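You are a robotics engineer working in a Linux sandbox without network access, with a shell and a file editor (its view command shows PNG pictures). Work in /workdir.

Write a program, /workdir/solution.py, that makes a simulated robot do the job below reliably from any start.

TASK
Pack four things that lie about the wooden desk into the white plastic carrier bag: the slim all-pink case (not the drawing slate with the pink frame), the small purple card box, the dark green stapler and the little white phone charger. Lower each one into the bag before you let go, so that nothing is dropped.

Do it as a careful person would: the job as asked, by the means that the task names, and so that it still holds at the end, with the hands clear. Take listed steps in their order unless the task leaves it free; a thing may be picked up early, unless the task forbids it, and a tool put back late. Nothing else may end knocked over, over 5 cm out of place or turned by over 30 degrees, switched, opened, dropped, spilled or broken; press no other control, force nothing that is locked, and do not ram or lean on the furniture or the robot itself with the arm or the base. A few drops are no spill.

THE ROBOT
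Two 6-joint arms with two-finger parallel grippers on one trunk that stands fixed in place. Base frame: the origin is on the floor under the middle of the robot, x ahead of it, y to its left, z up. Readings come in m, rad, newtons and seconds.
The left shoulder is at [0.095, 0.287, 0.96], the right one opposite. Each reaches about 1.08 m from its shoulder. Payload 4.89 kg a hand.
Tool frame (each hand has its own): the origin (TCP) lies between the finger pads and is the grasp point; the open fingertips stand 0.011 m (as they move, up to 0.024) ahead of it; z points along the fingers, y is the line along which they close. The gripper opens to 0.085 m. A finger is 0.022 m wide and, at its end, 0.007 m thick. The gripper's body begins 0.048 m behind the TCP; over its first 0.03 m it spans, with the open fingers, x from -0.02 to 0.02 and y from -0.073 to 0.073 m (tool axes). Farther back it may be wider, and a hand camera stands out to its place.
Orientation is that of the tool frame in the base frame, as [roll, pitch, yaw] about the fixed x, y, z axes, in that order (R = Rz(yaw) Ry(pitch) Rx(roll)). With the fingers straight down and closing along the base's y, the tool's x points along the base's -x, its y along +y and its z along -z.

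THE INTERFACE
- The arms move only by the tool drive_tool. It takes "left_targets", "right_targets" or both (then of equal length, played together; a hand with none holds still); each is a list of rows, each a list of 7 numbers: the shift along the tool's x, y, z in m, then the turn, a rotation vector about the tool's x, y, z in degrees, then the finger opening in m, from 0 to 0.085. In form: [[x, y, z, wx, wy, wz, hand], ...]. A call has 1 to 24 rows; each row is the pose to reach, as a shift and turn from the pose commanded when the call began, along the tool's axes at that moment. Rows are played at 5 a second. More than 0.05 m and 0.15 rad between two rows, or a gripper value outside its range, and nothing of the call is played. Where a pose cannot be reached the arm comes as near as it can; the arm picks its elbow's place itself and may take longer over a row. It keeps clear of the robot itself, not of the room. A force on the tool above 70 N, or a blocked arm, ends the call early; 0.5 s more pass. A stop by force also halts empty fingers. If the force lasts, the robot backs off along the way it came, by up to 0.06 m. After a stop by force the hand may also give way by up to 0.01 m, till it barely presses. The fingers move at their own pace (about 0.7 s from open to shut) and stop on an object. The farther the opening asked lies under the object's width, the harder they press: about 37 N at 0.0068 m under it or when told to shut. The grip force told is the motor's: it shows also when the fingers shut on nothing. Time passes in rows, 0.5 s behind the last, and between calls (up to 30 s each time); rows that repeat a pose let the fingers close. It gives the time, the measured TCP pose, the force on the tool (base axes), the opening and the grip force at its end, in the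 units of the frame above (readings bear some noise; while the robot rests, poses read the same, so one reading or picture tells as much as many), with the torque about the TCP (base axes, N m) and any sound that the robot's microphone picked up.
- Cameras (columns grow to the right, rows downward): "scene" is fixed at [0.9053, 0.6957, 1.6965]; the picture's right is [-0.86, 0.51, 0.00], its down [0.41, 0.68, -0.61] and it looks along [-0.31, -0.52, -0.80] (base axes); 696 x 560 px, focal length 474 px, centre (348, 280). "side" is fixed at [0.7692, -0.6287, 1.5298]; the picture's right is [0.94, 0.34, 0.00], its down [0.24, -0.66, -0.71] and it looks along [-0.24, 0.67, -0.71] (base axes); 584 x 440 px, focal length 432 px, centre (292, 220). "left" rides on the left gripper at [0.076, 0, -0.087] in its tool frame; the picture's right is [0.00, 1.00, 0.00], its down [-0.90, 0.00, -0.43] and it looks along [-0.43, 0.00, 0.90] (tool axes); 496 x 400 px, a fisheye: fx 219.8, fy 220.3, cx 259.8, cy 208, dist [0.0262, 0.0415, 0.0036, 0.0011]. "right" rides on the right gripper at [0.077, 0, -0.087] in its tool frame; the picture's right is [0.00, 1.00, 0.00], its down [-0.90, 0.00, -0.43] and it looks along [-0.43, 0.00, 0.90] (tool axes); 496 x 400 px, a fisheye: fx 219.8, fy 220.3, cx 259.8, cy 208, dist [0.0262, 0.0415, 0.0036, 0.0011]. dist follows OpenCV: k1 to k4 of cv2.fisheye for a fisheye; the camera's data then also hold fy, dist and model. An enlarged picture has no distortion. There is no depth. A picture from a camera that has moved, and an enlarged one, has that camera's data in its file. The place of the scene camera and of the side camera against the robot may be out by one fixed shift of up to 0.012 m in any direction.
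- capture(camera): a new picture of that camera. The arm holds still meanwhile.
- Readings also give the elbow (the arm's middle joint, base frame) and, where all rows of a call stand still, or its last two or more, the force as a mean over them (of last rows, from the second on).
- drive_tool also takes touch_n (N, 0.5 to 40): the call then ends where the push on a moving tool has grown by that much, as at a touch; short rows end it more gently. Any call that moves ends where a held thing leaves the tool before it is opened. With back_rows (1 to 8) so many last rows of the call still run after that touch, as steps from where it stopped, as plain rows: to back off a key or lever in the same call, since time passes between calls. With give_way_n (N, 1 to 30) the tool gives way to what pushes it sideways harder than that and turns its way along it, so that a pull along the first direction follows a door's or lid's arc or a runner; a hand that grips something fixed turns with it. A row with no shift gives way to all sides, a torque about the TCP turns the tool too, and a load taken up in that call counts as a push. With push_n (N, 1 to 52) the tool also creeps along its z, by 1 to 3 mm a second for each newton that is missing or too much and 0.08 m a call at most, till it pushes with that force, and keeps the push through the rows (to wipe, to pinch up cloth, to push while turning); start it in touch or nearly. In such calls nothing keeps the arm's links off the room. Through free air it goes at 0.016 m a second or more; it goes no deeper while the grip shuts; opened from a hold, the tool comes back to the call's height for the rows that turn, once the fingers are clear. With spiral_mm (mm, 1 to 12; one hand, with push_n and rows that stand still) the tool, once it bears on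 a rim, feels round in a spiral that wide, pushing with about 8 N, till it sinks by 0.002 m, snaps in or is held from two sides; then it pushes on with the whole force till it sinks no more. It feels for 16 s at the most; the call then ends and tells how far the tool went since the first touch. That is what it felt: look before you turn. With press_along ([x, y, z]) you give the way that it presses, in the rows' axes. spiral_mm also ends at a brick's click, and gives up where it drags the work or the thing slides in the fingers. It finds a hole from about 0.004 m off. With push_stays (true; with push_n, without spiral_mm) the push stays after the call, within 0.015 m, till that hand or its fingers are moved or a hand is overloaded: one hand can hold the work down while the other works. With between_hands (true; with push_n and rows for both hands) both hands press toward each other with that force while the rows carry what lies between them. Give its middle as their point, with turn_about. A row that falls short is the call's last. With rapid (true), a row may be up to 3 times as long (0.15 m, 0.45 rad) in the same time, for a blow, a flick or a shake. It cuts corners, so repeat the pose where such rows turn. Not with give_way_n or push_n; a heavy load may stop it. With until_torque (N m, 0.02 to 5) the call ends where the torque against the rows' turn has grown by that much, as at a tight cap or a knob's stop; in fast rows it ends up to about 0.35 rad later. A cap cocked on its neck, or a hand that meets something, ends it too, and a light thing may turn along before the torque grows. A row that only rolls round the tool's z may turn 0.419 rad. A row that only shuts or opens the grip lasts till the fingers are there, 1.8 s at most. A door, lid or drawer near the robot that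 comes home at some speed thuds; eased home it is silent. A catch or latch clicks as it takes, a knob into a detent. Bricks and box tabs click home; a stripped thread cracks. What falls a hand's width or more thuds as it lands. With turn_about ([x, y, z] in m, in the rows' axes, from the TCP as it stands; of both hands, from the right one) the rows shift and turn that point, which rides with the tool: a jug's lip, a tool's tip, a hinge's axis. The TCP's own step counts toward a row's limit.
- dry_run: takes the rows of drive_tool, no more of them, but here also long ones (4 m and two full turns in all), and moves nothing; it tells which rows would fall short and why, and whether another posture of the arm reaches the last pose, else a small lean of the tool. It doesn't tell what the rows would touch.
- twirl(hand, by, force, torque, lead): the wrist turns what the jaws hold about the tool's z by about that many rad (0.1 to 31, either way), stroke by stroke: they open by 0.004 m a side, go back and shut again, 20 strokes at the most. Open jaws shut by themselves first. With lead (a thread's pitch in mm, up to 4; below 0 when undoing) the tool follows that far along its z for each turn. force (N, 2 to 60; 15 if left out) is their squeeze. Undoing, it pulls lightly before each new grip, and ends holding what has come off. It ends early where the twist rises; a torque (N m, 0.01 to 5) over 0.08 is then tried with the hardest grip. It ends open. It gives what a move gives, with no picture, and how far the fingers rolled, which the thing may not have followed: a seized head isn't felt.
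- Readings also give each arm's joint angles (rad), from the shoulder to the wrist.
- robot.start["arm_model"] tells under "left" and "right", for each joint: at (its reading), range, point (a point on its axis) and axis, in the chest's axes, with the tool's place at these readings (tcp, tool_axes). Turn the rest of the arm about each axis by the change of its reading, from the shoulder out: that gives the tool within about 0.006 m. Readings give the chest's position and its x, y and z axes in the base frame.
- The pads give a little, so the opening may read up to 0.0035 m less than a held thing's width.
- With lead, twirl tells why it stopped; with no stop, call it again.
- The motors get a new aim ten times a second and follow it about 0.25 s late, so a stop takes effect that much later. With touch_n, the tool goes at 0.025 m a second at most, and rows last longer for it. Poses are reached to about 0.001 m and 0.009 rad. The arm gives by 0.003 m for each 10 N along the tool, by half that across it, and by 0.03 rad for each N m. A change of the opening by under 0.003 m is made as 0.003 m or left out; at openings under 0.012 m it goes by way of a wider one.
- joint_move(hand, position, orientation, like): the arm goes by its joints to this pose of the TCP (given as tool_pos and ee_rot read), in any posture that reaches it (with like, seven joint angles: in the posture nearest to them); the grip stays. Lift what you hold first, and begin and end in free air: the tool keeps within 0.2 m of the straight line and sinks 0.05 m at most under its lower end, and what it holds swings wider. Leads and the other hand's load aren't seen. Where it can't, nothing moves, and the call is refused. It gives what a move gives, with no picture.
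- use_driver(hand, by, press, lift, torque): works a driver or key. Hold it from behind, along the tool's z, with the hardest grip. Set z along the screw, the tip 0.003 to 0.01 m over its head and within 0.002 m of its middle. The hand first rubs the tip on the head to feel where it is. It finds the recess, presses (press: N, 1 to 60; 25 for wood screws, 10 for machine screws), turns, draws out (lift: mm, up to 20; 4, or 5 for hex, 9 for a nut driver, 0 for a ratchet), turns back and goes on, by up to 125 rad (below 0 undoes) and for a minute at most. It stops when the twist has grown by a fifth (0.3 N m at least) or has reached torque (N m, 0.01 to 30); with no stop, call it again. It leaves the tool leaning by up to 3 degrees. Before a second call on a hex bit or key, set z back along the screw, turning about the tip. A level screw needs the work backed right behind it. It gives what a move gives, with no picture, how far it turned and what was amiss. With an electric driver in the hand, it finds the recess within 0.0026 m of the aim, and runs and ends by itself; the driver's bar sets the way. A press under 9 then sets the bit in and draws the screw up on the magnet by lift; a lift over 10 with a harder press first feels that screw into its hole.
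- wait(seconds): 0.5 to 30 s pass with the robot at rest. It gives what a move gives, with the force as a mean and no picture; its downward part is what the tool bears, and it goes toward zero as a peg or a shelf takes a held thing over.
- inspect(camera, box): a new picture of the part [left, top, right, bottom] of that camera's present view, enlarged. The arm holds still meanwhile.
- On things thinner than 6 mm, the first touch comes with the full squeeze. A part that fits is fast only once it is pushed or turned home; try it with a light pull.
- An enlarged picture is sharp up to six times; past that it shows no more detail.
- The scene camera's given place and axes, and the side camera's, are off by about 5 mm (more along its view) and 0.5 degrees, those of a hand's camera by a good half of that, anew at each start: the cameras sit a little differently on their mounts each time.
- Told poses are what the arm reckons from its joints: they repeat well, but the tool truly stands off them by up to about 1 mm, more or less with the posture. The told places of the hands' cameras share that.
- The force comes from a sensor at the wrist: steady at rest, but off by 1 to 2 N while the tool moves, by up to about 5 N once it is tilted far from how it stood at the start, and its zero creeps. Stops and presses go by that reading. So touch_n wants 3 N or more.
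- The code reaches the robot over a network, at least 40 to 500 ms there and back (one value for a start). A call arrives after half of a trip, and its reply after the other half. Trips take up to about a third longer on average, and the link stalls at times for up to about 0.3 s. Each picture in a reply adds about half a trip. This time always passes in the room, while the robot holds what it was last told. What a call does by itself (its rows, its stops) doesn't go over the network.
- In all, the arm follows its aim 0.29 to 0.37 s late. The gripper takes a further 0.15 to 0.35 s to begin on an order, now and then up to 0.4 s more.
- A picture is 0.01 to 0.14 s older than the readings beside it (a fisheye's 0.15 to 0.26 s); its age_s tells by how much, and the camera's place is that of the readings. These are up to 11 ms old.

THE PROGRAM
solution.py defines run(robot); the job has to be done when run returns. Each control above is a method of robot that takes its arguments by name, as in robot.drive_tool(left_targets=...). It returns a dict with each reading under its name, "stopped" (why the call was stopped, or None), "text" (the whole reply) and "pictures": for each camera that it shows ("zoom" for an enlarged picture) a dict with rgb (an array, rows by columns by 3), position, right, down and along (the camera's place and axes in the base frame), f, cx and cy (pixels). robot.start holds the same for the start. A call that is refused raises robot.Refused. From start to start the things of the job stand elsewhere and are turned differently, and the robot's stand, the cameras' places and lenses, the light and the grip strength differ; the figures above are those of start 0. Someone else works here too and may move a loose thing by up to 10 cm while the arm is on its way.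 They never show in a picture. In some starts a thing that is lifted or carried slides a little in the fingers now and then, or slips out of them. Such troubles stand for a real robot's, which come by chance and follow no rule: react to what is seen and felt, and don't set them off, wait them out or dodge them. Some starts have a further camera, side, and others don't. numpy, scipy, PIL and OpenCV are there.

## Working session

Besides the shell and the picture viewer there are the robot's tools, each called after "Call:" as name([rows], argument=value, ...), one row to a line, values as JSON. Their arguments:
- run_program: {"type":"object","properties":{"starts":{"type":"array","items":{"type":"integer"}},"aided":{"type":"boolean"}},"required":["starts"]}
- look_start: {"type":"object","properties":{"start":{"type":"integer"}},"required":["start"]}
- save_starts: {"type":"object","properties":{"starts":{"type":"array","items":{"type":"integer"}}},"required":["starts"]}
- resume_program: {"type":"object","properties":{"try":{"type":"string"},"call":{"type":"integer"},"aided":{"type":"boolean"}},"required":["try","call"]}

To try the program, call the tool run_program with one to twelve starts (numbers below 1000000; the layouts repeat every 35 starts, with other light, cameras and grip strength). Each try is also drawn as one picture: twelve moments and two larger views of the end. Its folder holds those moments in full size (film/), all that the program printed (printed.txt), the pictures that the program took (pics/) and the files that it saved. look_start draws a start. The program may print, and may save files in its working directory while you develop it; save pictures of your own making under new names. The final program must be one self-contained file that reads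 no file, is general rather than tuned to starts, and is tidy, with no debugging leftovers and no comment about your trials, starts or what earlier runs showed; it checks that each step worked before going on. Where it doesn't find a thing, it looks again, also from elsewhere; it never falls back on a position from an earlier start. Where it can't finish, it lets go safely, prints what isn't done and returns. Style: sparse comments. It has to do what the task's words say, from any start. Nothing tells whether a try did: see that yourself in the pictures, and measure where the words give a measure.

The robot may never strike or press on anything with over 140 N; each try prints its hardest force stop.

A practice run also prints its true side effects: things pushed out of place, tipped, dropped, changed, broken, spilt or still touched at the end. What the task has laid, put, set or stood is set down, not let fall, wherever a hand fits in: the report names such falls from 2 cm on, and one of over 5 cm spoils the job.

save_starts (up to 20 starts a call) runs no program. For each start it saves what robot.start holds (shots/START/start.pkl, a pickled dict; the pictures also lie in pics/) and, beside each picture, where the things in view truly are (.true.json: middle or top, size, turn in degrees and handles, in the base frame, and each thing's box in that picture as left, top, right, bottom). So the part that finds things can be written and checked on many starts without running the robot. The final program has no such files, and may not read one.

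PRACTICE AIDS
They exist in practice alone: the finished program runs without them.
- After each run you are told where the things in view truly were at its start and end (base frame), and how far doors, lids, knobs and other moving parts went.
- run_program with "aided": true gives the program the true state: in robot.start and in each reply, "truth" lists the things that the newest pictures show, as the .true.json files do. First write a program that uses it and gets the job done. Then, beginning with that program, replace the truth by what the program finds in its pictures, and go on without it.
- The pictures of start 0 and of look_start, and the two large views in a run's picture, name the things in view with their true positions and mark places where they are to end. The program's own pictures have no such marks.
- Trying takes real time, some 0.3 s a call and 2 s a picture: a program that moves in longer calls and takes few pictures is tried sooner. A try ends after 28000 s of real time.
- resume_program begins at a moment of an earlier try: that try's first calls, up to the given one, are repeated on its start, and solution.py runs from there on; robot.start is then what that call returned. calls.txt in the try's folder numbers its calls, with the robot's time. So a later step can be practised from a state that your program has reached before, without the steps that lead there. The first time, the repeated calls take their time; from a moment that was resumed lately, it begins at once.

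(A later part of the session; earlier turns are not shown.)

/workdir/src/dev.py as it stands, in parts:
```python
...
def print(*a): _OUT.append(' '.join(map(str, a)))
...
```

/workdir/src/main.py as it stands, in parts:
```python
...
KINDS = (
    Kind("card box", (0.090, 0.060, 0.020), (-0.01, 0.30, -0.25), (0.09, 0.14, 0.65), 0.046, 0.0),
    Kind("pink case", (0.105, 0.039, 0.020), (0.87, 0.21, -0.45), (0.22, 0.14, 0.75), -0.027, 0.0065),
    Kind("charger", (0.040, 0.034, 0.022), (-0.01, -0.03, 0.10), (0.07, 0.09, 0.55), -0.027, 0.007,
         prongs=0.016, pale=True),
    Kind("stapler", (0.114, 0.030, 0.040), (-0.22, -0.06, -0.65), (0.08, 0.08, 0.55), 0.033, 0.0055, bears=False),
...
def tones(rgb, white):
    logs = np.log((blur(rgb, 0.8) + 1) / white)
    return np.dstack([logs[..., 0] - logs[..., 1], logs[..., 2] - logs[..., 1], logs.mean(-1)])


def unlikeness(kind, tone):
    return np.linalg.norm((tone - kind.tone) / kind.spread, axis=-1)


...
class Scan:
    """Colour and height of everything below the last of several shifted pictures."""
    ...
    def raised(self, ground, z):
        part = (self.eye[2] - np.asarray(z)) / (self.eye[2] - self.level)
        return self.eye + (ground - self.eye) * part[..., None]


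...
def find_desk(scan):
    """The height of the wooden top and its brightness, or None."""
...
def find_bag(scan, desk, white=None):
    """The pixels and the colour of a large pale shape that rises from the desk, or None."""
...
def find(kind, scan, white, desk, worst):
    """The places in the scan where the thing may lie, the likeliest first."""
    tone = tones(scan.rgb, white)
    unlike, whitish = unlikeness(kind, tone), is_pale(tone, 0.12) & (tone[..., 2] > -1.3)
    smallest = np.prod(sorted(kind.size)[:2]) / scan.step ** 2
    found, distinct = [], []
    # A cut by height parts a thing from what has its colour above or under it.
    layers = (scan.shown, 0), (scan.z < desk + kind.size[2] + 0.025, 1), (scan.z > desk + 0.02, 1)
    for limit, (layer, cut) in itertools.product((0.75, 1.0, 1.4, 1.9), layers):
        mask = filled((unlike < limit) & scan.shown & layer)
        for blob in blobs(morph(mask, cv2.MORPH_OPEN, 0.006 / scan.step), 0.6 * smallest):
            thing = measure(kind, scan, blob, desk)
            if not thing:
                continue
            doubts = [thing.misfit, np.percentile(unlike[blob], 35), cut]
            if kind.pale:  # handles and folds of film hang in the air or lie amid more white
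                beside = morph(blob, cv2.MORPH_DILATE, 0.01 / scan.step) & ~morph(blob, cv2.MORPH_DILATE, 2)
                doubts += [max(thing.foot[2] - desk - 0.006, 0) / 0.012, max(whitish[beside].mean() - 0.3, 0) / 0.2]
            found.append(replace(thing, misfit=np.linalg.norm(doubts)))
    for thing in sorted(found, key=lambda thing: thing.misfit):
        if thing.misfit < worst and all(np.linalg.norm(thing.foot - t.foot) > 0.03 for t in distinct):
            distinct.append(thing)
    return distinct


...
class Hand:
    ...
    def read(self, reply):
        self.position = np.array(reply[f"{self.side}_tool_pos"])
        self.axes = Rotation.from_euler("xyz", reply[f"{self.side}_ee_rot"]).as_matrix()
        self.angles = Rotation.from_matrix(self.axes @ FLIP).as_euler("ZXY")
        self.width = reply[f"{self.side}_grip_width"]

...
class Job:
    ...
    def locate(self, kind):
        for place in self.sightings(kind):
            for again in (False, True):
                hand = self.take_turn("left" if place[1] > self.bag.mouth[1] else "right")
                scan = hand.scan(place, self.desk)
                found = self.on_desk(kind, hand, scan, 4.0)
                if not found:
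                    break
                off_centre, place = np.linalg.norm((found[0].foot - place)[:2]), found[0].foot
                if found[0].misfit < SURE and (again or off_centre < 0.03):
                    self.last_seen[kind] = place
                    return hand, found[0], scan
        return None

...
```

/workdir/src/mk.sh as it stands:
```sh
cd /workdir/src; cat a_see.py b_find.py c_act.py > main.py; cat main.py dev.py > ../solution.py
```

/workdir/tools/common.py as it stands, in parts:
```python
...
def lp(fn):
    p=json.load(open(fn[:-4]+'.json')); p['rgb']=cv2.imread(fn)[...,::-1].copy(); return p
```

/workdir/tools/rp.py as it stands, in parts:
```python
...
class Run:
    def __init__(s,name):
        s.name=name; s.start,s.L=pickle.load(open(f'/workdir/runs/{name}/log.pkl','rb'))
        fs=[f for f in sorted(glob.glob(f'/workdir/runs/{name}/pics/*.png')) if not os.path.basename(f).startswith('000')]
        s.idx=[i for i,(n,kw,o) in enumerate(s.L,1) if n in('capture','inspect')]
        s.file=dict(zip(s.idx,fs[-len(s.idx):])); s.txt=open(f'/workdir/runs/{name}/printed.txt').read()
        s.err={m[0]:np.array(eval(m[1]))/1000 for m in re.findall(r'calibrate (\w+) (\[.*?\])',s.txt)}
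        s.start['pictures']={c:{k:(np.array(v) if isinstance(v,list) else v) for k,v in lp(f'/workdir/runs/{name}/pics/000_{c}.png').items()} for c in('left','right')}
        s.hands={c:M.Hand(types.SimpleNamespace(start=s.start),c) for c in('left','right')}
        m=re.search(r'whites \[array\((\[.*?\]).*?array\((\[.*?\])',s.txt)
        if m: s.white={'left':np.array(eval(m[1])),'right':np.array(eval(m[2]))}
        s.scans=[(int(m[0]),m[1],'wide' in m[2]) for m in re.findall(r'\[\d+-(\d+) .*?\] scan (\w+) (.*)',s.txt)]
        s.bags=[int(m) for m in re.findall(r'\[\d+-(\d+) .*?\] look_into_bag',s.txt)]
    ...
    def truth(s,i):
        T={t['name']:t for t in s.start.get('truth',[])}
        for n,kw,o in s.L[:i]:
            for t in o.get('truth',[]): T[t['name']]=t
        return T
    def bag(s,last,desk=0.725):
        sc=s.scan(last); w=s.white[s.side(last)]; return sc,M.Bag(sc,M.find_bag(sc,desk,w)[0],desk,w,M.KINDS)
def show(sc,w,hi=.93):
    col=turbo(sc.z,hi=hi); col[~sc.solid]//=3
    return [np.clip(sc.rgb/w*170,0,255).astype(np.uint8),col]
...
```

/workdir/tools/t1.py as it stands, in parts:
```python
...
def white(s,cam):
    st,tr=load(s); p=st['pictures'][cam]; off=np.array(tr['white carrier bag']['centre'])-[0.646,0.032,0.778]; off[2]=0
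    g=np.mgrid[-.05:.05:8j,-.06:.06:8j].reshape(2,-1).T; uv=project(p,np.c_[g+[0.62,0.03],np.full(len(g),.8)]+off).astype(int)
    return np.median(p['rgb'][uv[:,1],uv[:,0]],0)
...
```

View /workdir/viz/a.png

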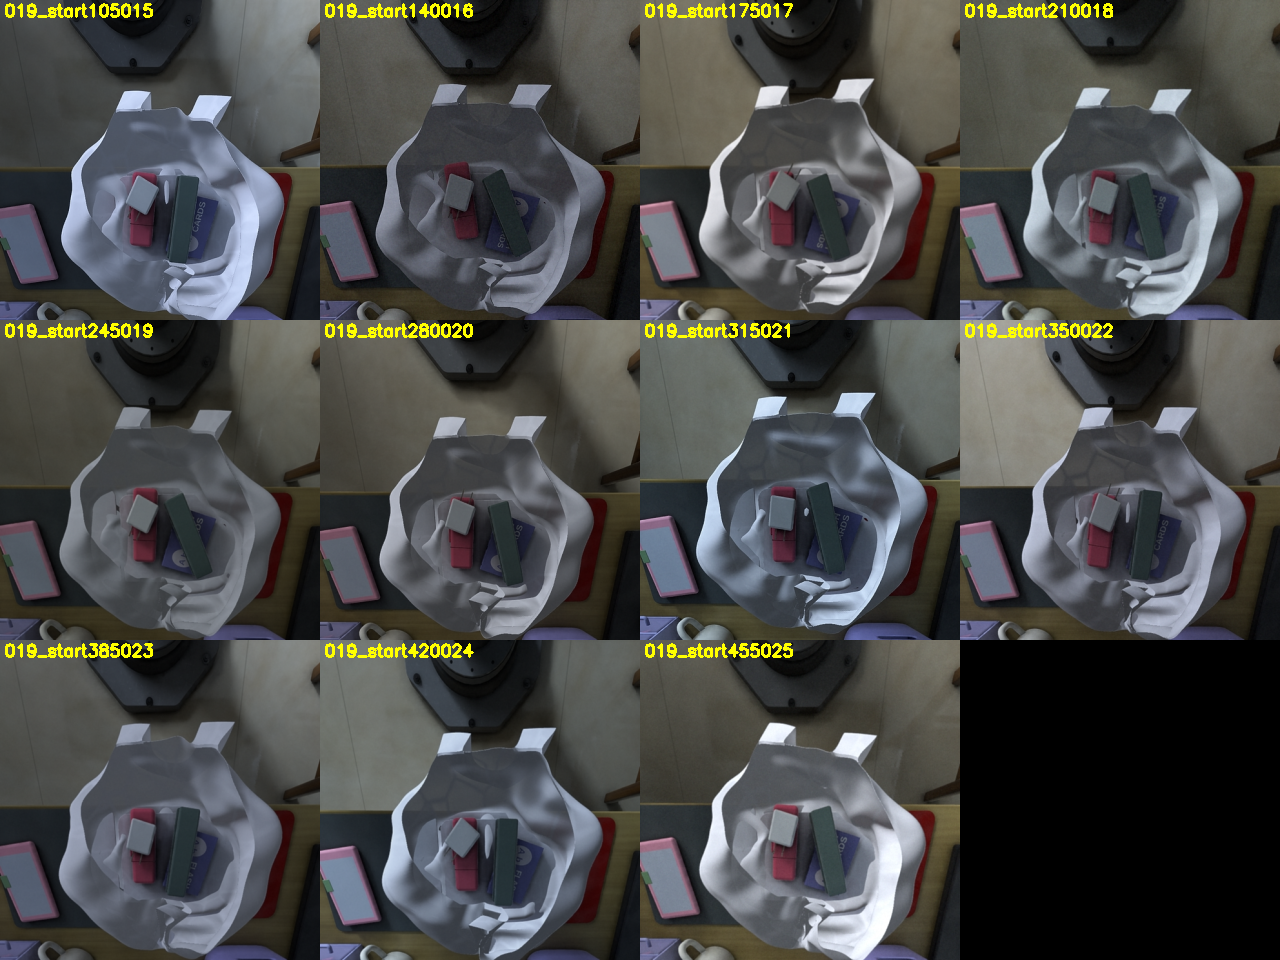

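View /workdir/runs/019_start350022/film.png

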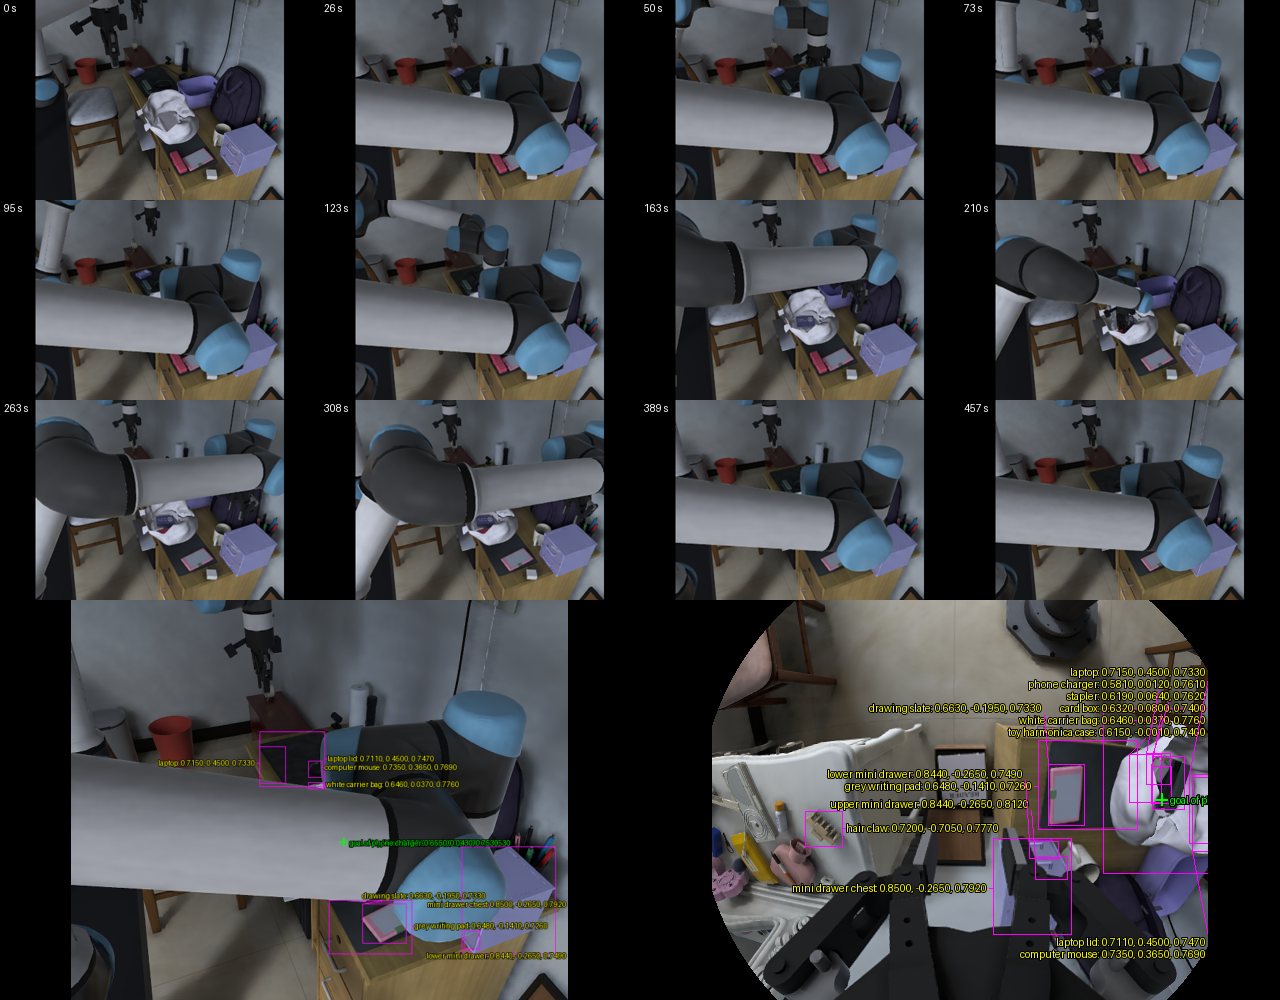

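```bash
cd /workdir/tools; cat common.py | head -30; cat > ru.py <<'EOF'
# replay of an unaided run from its pictures
from rp import *
class URun:
    def __init__(s,name):
        fs=[f for f in sorted(glob.glob(f'/workdir/runs/{name}/pics/*.png')) if not os.path.basename(f).startswith('000')]
        calls=[l.split() for l in open(f'/workdir/runs/{name}/calls.txt') if l.split() and l.split()[-1] in('capture','inspect')]
        s.idx=[int(c[0]) for c in calls]; s.kind={int(c[0]):c[-1] for c in calls}; s.file=dict(zip(s.idx,fs[-len(calls):]))
    def pic(s,i):
        p={k:(np.array(v) if isinstance(v,list) else v) for k,v in lp(s.file[i]).items()}
        p['axes']=np.array([p[k] for k in('right','down','along')]).T
        return p
    def scan(s,last,level=.725):
        k=s.idx.index(last); P=[s.pic(i) for i in s.idx[k-4:k+1]]
        return M.Scan(P,level,(0.25,0.42),0.002) if s.kind[last]=='capture' else M.Scan(P,level,(.2,.2),.0013)
EOF
cat > t33.py <<'EOF'
from ru import *
r=URun('019_start350022'); print(r.idx[:12])
sc=r.scan(r.idx[4],.75); d=M.find_desk(sc); print(d); blob,w=M.find_bag(sc,d[0]); print(w); desk=d[0]
k=M.KINDS[2]; rows=[]
for last in (162,182,202,244,264,192,234,274):
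    sc=r.scan(last); F=M.find(k,sc,w,desk,6)
    print(last,[(np.round(t.foot,3).tolist(),np.round(t.size,3).tolist(),round(t.misfit,2)) for t in F])
    tone=M.tones(sc.rgb,w); u=M.unlikeness(k,tone)
    g=sc.raised(sc.ground,desk+.02); m=np.hypot(g[...,0]-.672,g[...,1]+.281)<.012
    print('   tone',np.round(np.median(tone[m],0),3),'rgb',np.median(sc.rgb[m],0),'unlike',np.round(np.median(u[m]),2))
    if last in(162,192,274): rows.append(np.hstack([*show(sc,w,hi=.8),np.dstack([np.clip(255-u*60,0,255).astype(np.uint8)]*3)]))
cv2.imwrite('/workdir/viz/a.png',np.vstack(rows)[...,::-1])
EOF
python t33.py
```

```text
import pickle, json, glob, os, numpy as np, cv2
def load(s):
    st=pickle.load(open(f'/workdir/shots/{s}/start.pkl','rb'))
    tr={}
    for f in glob.glob(f'/workdir/shots/{s}/pics/*.true.json'):
        for t in json.load(open(f))['things']: tr[t['name']]=t
    return st,tr
def starts():
    return sorted(int(d) for d in os.listdir('/workdir/shots'))
def save(fn,rgb): cv2.imwrite('/workdir/viz/'+fn,np.ascontiguousarray(rgb[...,::-1]) if rgb.ndim==3 else rgb)
def grid(ims,cols):
    h=max(i.shape[0] for i in ims); w=max(i.shape[1] for i in ims)
    rows=(len(ims)+cols-1)//cols
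    o=np.zeros((rows*h,cols*w,3),np.uint8)
    for k,i in enumerate(ims):
        if i.ndim==2: i=np.dstack([i]*3)
        o[(k//cols)*h:(k//cols)*h+i.shape[0],(k%cols)*w:(k%cols)*w+i.shape[1]]=i
    return o
def project(pic,P):
    P=np.asarray(P,float); d=P-np.asarray(pic['position'])
    x=d@np.asarray(pic['right']); y=d@np.asarray(pic['down']); z=d@np.asarray(pic['along'])
    if pic.get('model')=='fisheye':
        r=np.hypot(x,y)+1e-12; t=np.arctan2(r,z); k=pic['dist']
        td=t*(1+k[0]*t**2+k[1]*t**4+k[2]*t**6+k[3]*t**8)
        return np.stack([pic['f']*td*x/r+pic['cx'],pic['fy']*td*y/r+pic['cy']],-1)
    z=np.maximum(z,1e-6)
    return np.stack([pic['f']*x/z+pic['cx'],pic.get('fy',pic['f'])*y/z+pic['cy']],-1)
def ray(pic,uv):
    uv=np.asarray(uv,float)
    x=(uv[...,0]-pic['cx'])/pic['f']; y=(uv[...,1]-pic['cy'])/pic.get('fy',pic['f'])
[3, 5, 7, 9, 11, 13, 15, 17, 19, 22, 24, 26]
(np.float64(0.7142780789102112), np.float32(3.999384))
[108.94592 109.64868 120.54248]
162 [([0.794, -0.166, 0.766], [0.04, 0.034, 0.022], np.float64(5.07))]
   tone [-0.031 -0.024  0.149] rgb [123.73889 128.45105 138.12195] unlike 0.33
182 [([0.793, -0.166, 0.765], [0.04, 0.034, 0.022], np.float64(4.87))]
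   tone [-0.032 -0.023  0.169] rgb [125.98523 131.13696 140.89783] unlike 0.36
202 [([0.799, -0.165, 0.75], [0.04, 0.022, 0.034], np.float64(4.41))]
   tone [-0.031 -0.023  0.227] rgb [133.89551 138.97461 149.57349] unlike 0.4
244 [([0.795, -0.167, 0.761], [0.04, 0.034, 0.022], np.float64(4.41))]
   tone [-0.029 -0.022  0.267] rgb [139.43127 144.60791 155.73572] unlike 0.43
264 [([0.794, -0.166, 0.765], [0.04, 0.034, 0.022], np.float64(4.62))]
   tone [-0.03  -0.023  0.154] rgb [124.3595  129.1482  139.04175] unlike 0.33
192 [([0.679, -0.29, 0.721], [0.04, 0.034, 0.022], np.float64(0.64)), ([0.795, -0.216, 0.712], [0.04, 0.034, 0.022], np.float64(5.99))]
   tone [-0.032 -0.019  0.196] rgb [129.40271 134.67761 145.4082 ] unlike 0.39
234 [([0.681, -0.285, 0.72], [0.04, 0.034, 0.022], np.float64(0.64)), ([0.739, -0.032, 0.712], [0.04, 0.022, 0.034], np.float64(4.58)), ([0.697, -0.066, 0.721], [0.04, 0.034, 0.022], np.float64(5.2))]
   tone [-0.033 -0.02   0.201] rgb [130.10278 135.36719 145.99951] unlike 0.39
274 [([0.679, -0.289, 0.724], [0.04, 0.034, 0.022], np.float64(0.68))]
   tone [-0.032 -0.018  0.177] rgb [127.077515 132.2196   142.99963 ] unlike 0.39
```

View /workdir/viz/a.png

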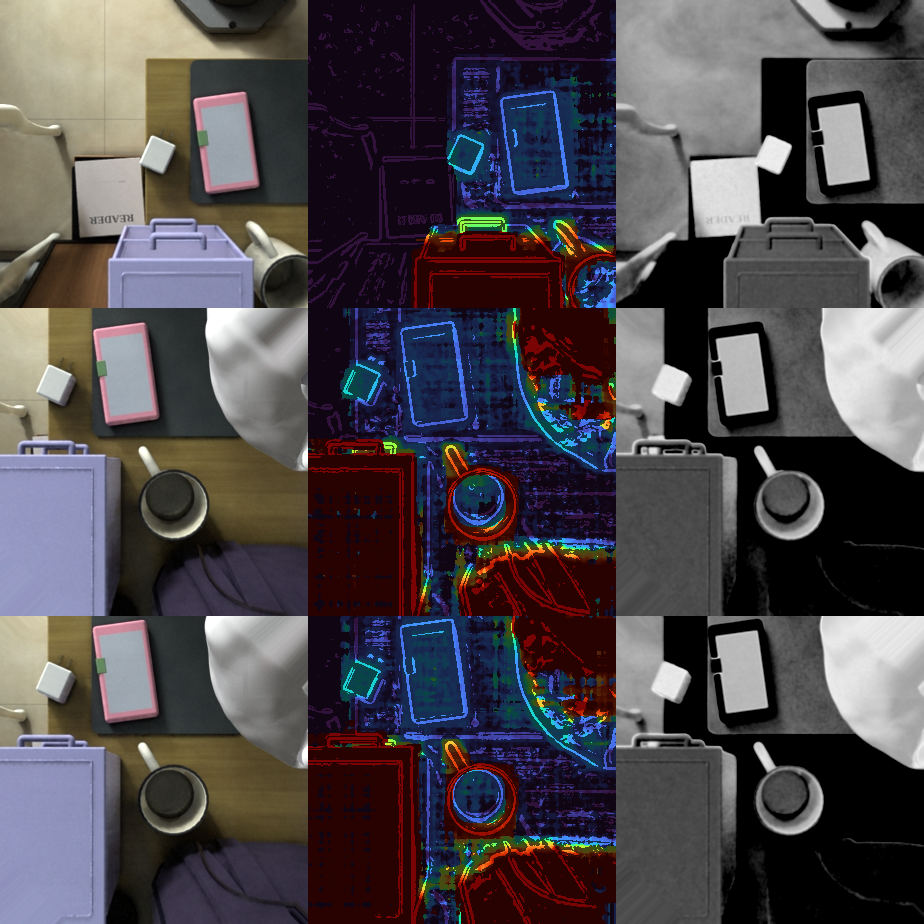

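```bash
cd /workdir/tools; cat t21.py t23.py t25.py; ls ../cache | wc -l; cp ../solution.py /workdir/src/final_v1.py
```

```text
from rp import *
import pickle
# cache thing + solid points + bag for each first plan of each kind in runs
os.makedirs('/workdir/cache',exist_ok=True)
for name in sys.argv[1:]:
    f=f'/workdir/cache/{name}.pkl'
    if os.path.exists(f): continue
    r=Run(name); L=r.txt.split('\n'); out=[]
    for k in M.KINDS:
        c=[int(re.match(r'\[\d+-(\d+)',l)[1]) for i,l in enumerate(L[:-1]) if f'on_desk {k.name}' in l and 'plan_packing' in L[i+1]]
        if not c: continue
        last=c[0]; sc=r.scan(last); h=r.side(last); th=M.find(k,sc,r.white[h],.725,3)[0]
        lb=max(b for b in r.bags+[0] if b<last)
        bs=r.scan(lb) if lb else None
        out.append(dict(kind=k.name,last=last,scan=sc,hand=h,thing=th,bagscan=bs,bagwhite=r.white[r.side(lb)] if lb else None,white=r.white[h],truth=r.truth(last)))
    pickle.dump(out,open(f,'wb')); print(name,len(out),flush=True)
from rp import *
import pickle
kn=sys.argv[1]
for name in sys.argv[2:] or sorted(os.path.basename(f)[:-4] for f in glob.glob('/workdir/cache/*.pkl')):
    r=Run(name)
    d=[e for e in pickle.load(open(f'/workdir/cache/{name}.pkl','rb')) if e['kind'].startswith(kn)][0]
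    sc,th=d['scan'],d['thing']; bs=d['bagscan']; w=d['bagwhite']
    bag=M.Bag(bs,M.find_bag(bs,.725,w)[0],.725,w,M.KINDS)
    G=M.plan_grasps(r.hands[d['hand']],th,sc,bag,[])
    best={}
    for g in G:
        o=round(g.tips[0]*1000*np.sign(np.sin(g.yaw)if kn[0]=='p' else 1))
        if o not in best: best[o]=g
    print(name,' '.join(f'{o}:{best[o].cost:.0f}' for o in sorted(best)),'| best',f'{G[0].yaw:.2f} {G[0].tilt:.2f} {G[0].opening:.3f} {G[0].tips[0]}')
from rp import *
NM={"card box": "card box", "pink case": "toy harmonica case", "stapler": "stapler", "charger": "phone charger"}
for name in sys.argv[1:]:
    r=Run(name); bad=[]; good={}
    for last,side,wide in r.scans[2:] if len(r.scans)<25 else r.scans[2:25]:
        sc=r.scan(last); T=r.truth(last); mouth=np.array(T['white carrier bag']['centre'][:2])-[.045,.005]
        for k in M.KINDS:
            if NM[k.name] not in T: continue
            for t in M.find(k,sc,r.white[side],.725,2.9):
                if np.linalg.norm(t.foot[:2]-mouth)<.1: continue
                e=np.linalg.norm(t.foot[:2]-T[NM[k.name]]['centre'][:2])
                if e>.02: bad.append(f'{last}{"w" if wide else ""}:{k.name[:4]}@{t.foot.round(3)}={t.misfit:.2f}')
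                elif not wide: good.setdefault(k.name[:4],[]).append(round(t.misfit,1))
    print(name,{k:(min(v),max(v)) for k,v in good.items()},bad,flush=True)
18
```

```bash
cd /workdir; python - <<'EOF'
p='src/b_find.py'; s=open(p).read()
old="""    layers = (scan.shown, 0), (scan.z < desk + kind.size[2] + 0.025, 1), (scan.z > desk + 0.02, 1)
"""
new="""    low = (scan.z > desk - 0.015) & (scan.z < desk + kind.size[2] + 0.025)
    layers = (scan.shown, 0), (low, 1), (scan.z > desk + 0.02, 1)
"""
assert old in s; open(p,'w').write(s.replace(old,new))
p='src/c_act.py'; s=open(p).read()
old="""                if not found:
                    break
                off_centre, place ="""
new="""                if not found:  # from one side it is seen against another background
                    place = place + (0.03, 0.07 * np.sign(self.bag.mouth[1] - place[1]), 0)
                    continue
                off_centre, place ="""
assert old in s; open(p,'w').write(s.replace(old,new))
EOF
cd src; cat a_see.py b_find.py c_act.py > main.py; cd ../tools; python t33.py | grep -v tone
cat > t34.py <<'EOF'
from rp import *
import final_v1 as O
NM={"card box": "card box", "pink case": "toy harmonica case", "stapler": "stapler", "charger": "phone charger"}
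name=sys.argv[1]; r=Run(name); out=[]; n=0
for last,side,wide in r.scans[2:16]:
    sc=r.scan(last); T=r.truth(last); mouth=np.array(T['white carrier bag']['centre'][:2])-[.045,.005]
    for k,ko in zip(M.KINDS,O.KINDS):
        if NM[k.name] not in T: continue
        res=[]
        for m,kk in((O,ko),(M,k)):
            F=[t for t in m.find(kk,sc,r.white[side],.725,3.0) if np.linalg.norm(t.foot[:2]-mouth)>.1]
            res.append([(round(float(t.misfit),1),round(1000*float(np.linalg.norm(t.foot[:2]-T[NM[k.name]]['centre'][:2])))) for t in F])
        n+=bool(res[1])
        if res[0]!=res[1]: out.append(f'{last}{"w" if wide else ""}:{k.name[:4]} {res[0]}->{res[1]}')
print(name,n,out,flush=True)
EOF
nproc; ls ../runs | grep -E "^01[456]" | OMP_NUM_THREADS=1 timeout 560 xargs -P 6 -n1 python t34.py
```

```text
[3, 5, 7, 9, 11, 13, 15, 17, 19, 22, 24, 26]
(np.float64(0.7142780789102112), np.float32(3.999384))
[108.94592 109.64868 120.54248]
162 [([0.681, -0.287, 0.72], [0.04, 0.034, 0.022], np.float64(1.07)), ([0.794, -0.166, 0.766], [0.04, 0.034, 0.022], np.float64(5.07))]
182 [([0.681, -0.288, 0.716], [0.04, 0.034, 0.022], np.float64(1.09)), ([0.793, -0.166, 0.765], [0.04, 0.034, 0.022], np.float64(4.87))]
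202 [([0.681, -0.287, 0.716], [0.04, 0.034, 0.022], np.float64(1.16)), ([0.799, -0.165, 0.75], [0.04, 0.022, 0.034], np.float64(4.41))]
244 [([0.681, -0.287, 0.716], [0.04, 0.034, 0.022], np.float64(1.15)), ([0.795, -0.167, 0.761], [0.04, 0.034, 0.022], np.float64(4.41))]
264 [([0.68, -0.288, 0.714], [0.04, 0.034, 0.022], np.float64(1.12)), ([0.794, -0.166, 0.765], [0.04, 0.034, 0.022], np.float64(4.62))]
192 [([0.679, -0.29, 0.721], [0.04, 0.034, 0.022], np.float64(0.64)), ([0.795, -0.216, 0.712], [0.04, 0.034, 0.022], np.float64(5.99))]
234 [([0.681, -0.285, 0.72], [0.04, 0.034, 0.022], np.float64(0.64)), ([0.739, -0.032, 0.712], [0.04, 0.022, 0.034], np.float64(4.58)), ([0.697, -0.066, 0.721], [0.04, 0.034, 0.022], np.float64(5.2))]
274 [([0.679, -0.289, 0.724], [0.04, 0.034, 0.022], np.float64(0.68))]
2
014_start37 5 []
014_start38 6 []
014_start40 5 []
014_start42 7 []
014_start41 10 []
014_start39 8 []
014_start43 5 []
014_start46 5 []
014_start45 5 []
014_start47 5 []
014_start44 7 []
014_start48 7 []
015_start49 6 []
015_start51 6 []
015_start50 5 []
015_start52 4 []
015_start53 5 []
015_start54 6 []
015_start57 5 []
015_start56 5 []
015_start55 5 []
015_start59 10 []
015_start58 14 []
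015_start60 6 []
016_start128 6 []
016_start23 11 []
016_start58 10 []
016_start93 6 []
```

```bash
cd /workdir/tools; cat > t35.py <<'EOF'
from ru import *
rows=[]
for name,ids in (('018_start42008',(58,61,65,78)),('018_start21005',(58,61,61,75)),('019_start105015',(173,176,176,192))):
    r=URun(name); T=[]
    for i in ids:
        im=cv2.imread(r.file[i]); im=cv2.resize(im,(320,round(320*im.shape[0]/im.shape[1])),interpolation=cv2.INTER_AREA); im=np.pad(im,((0,320-im.shape[0]),(0,0),(0,0)))
        cv2.putText(im,f'{name} {i}',(4,16),0,.5,(0,255,255),1); T.append(im)
    rows.append(np.hstack(T))
cv2.imwrite('/workdir/viz/a.png',np.vstack(rows))
EOF
python t35.py; sed -n 58,68p ../runs/018_start42008/calls.txt
```

```text
58 67.1 s inspect
59 75.6 s drive_tool
60 77.3 s drive_tool
61 77.4 s capture
62 81.2 s drive_tool
63 83.2 s drive_tool
64 85.4 s drive_tool
65 85.5 s capture
66 87.1 s drive_tool
67 89.2 s drive_tool
68 91.0 s drive_tool
```

View /workdir/viz/a.png

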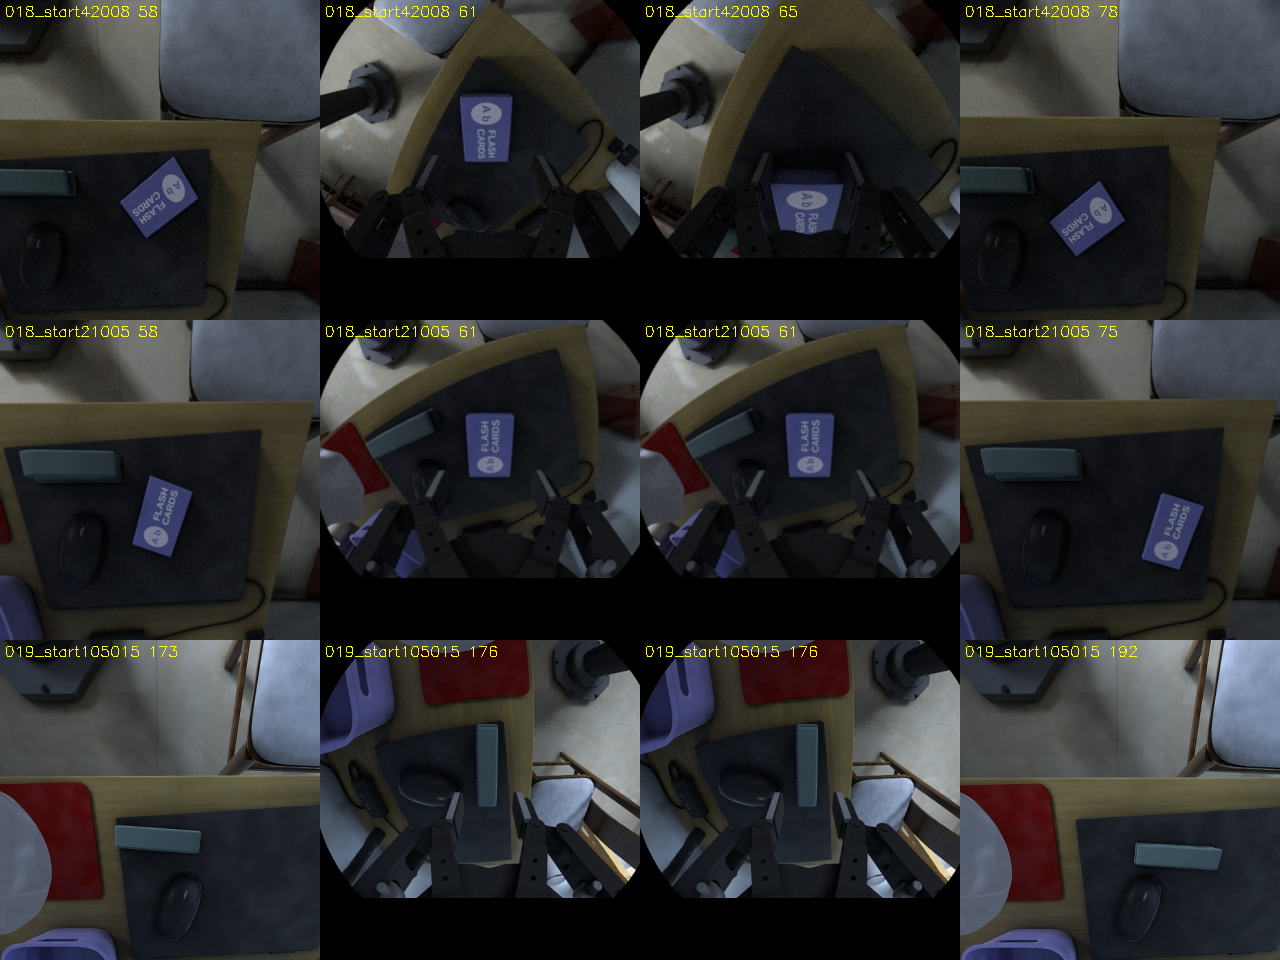

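```bash
cd /workdir; sh src/mk.sh; cp src/main.py solution.py; diff src/final_v1.py solution.py; awk 'length>120' solution.py | wc -l; python -c "import ast;ast.parse(open('solution.py').read())"; md5sum solution.py; ls runs | tail -3
```

```text
316c316,317
<     layers = (scan.shown, 0), (scan.z < desk + kind.size[2] + 0.025, 1), (scan.z > desk + 0.02, 1)
---
>     low = (scan.z > desk - 0.015) & (scan.z < desk + kind.size[2] + 0.025)
>     layers = (scan.shown, 0), (low, 1), (scan.z > desk + 0.02, 1)
789,790c790,792
<                 if not found:
<                     break
---
>                 if not found:  # from one side it is seen against another background
>                     place = place + (0.03, 0.07 * np.sign(self.bag.mouth[1] - place[1]), 0)
>                     continue
0
c0861a1fa2f07b83e7a66f7d9eae3cf3  solution.py
019_start385023
019_start420024
019_start455025
```

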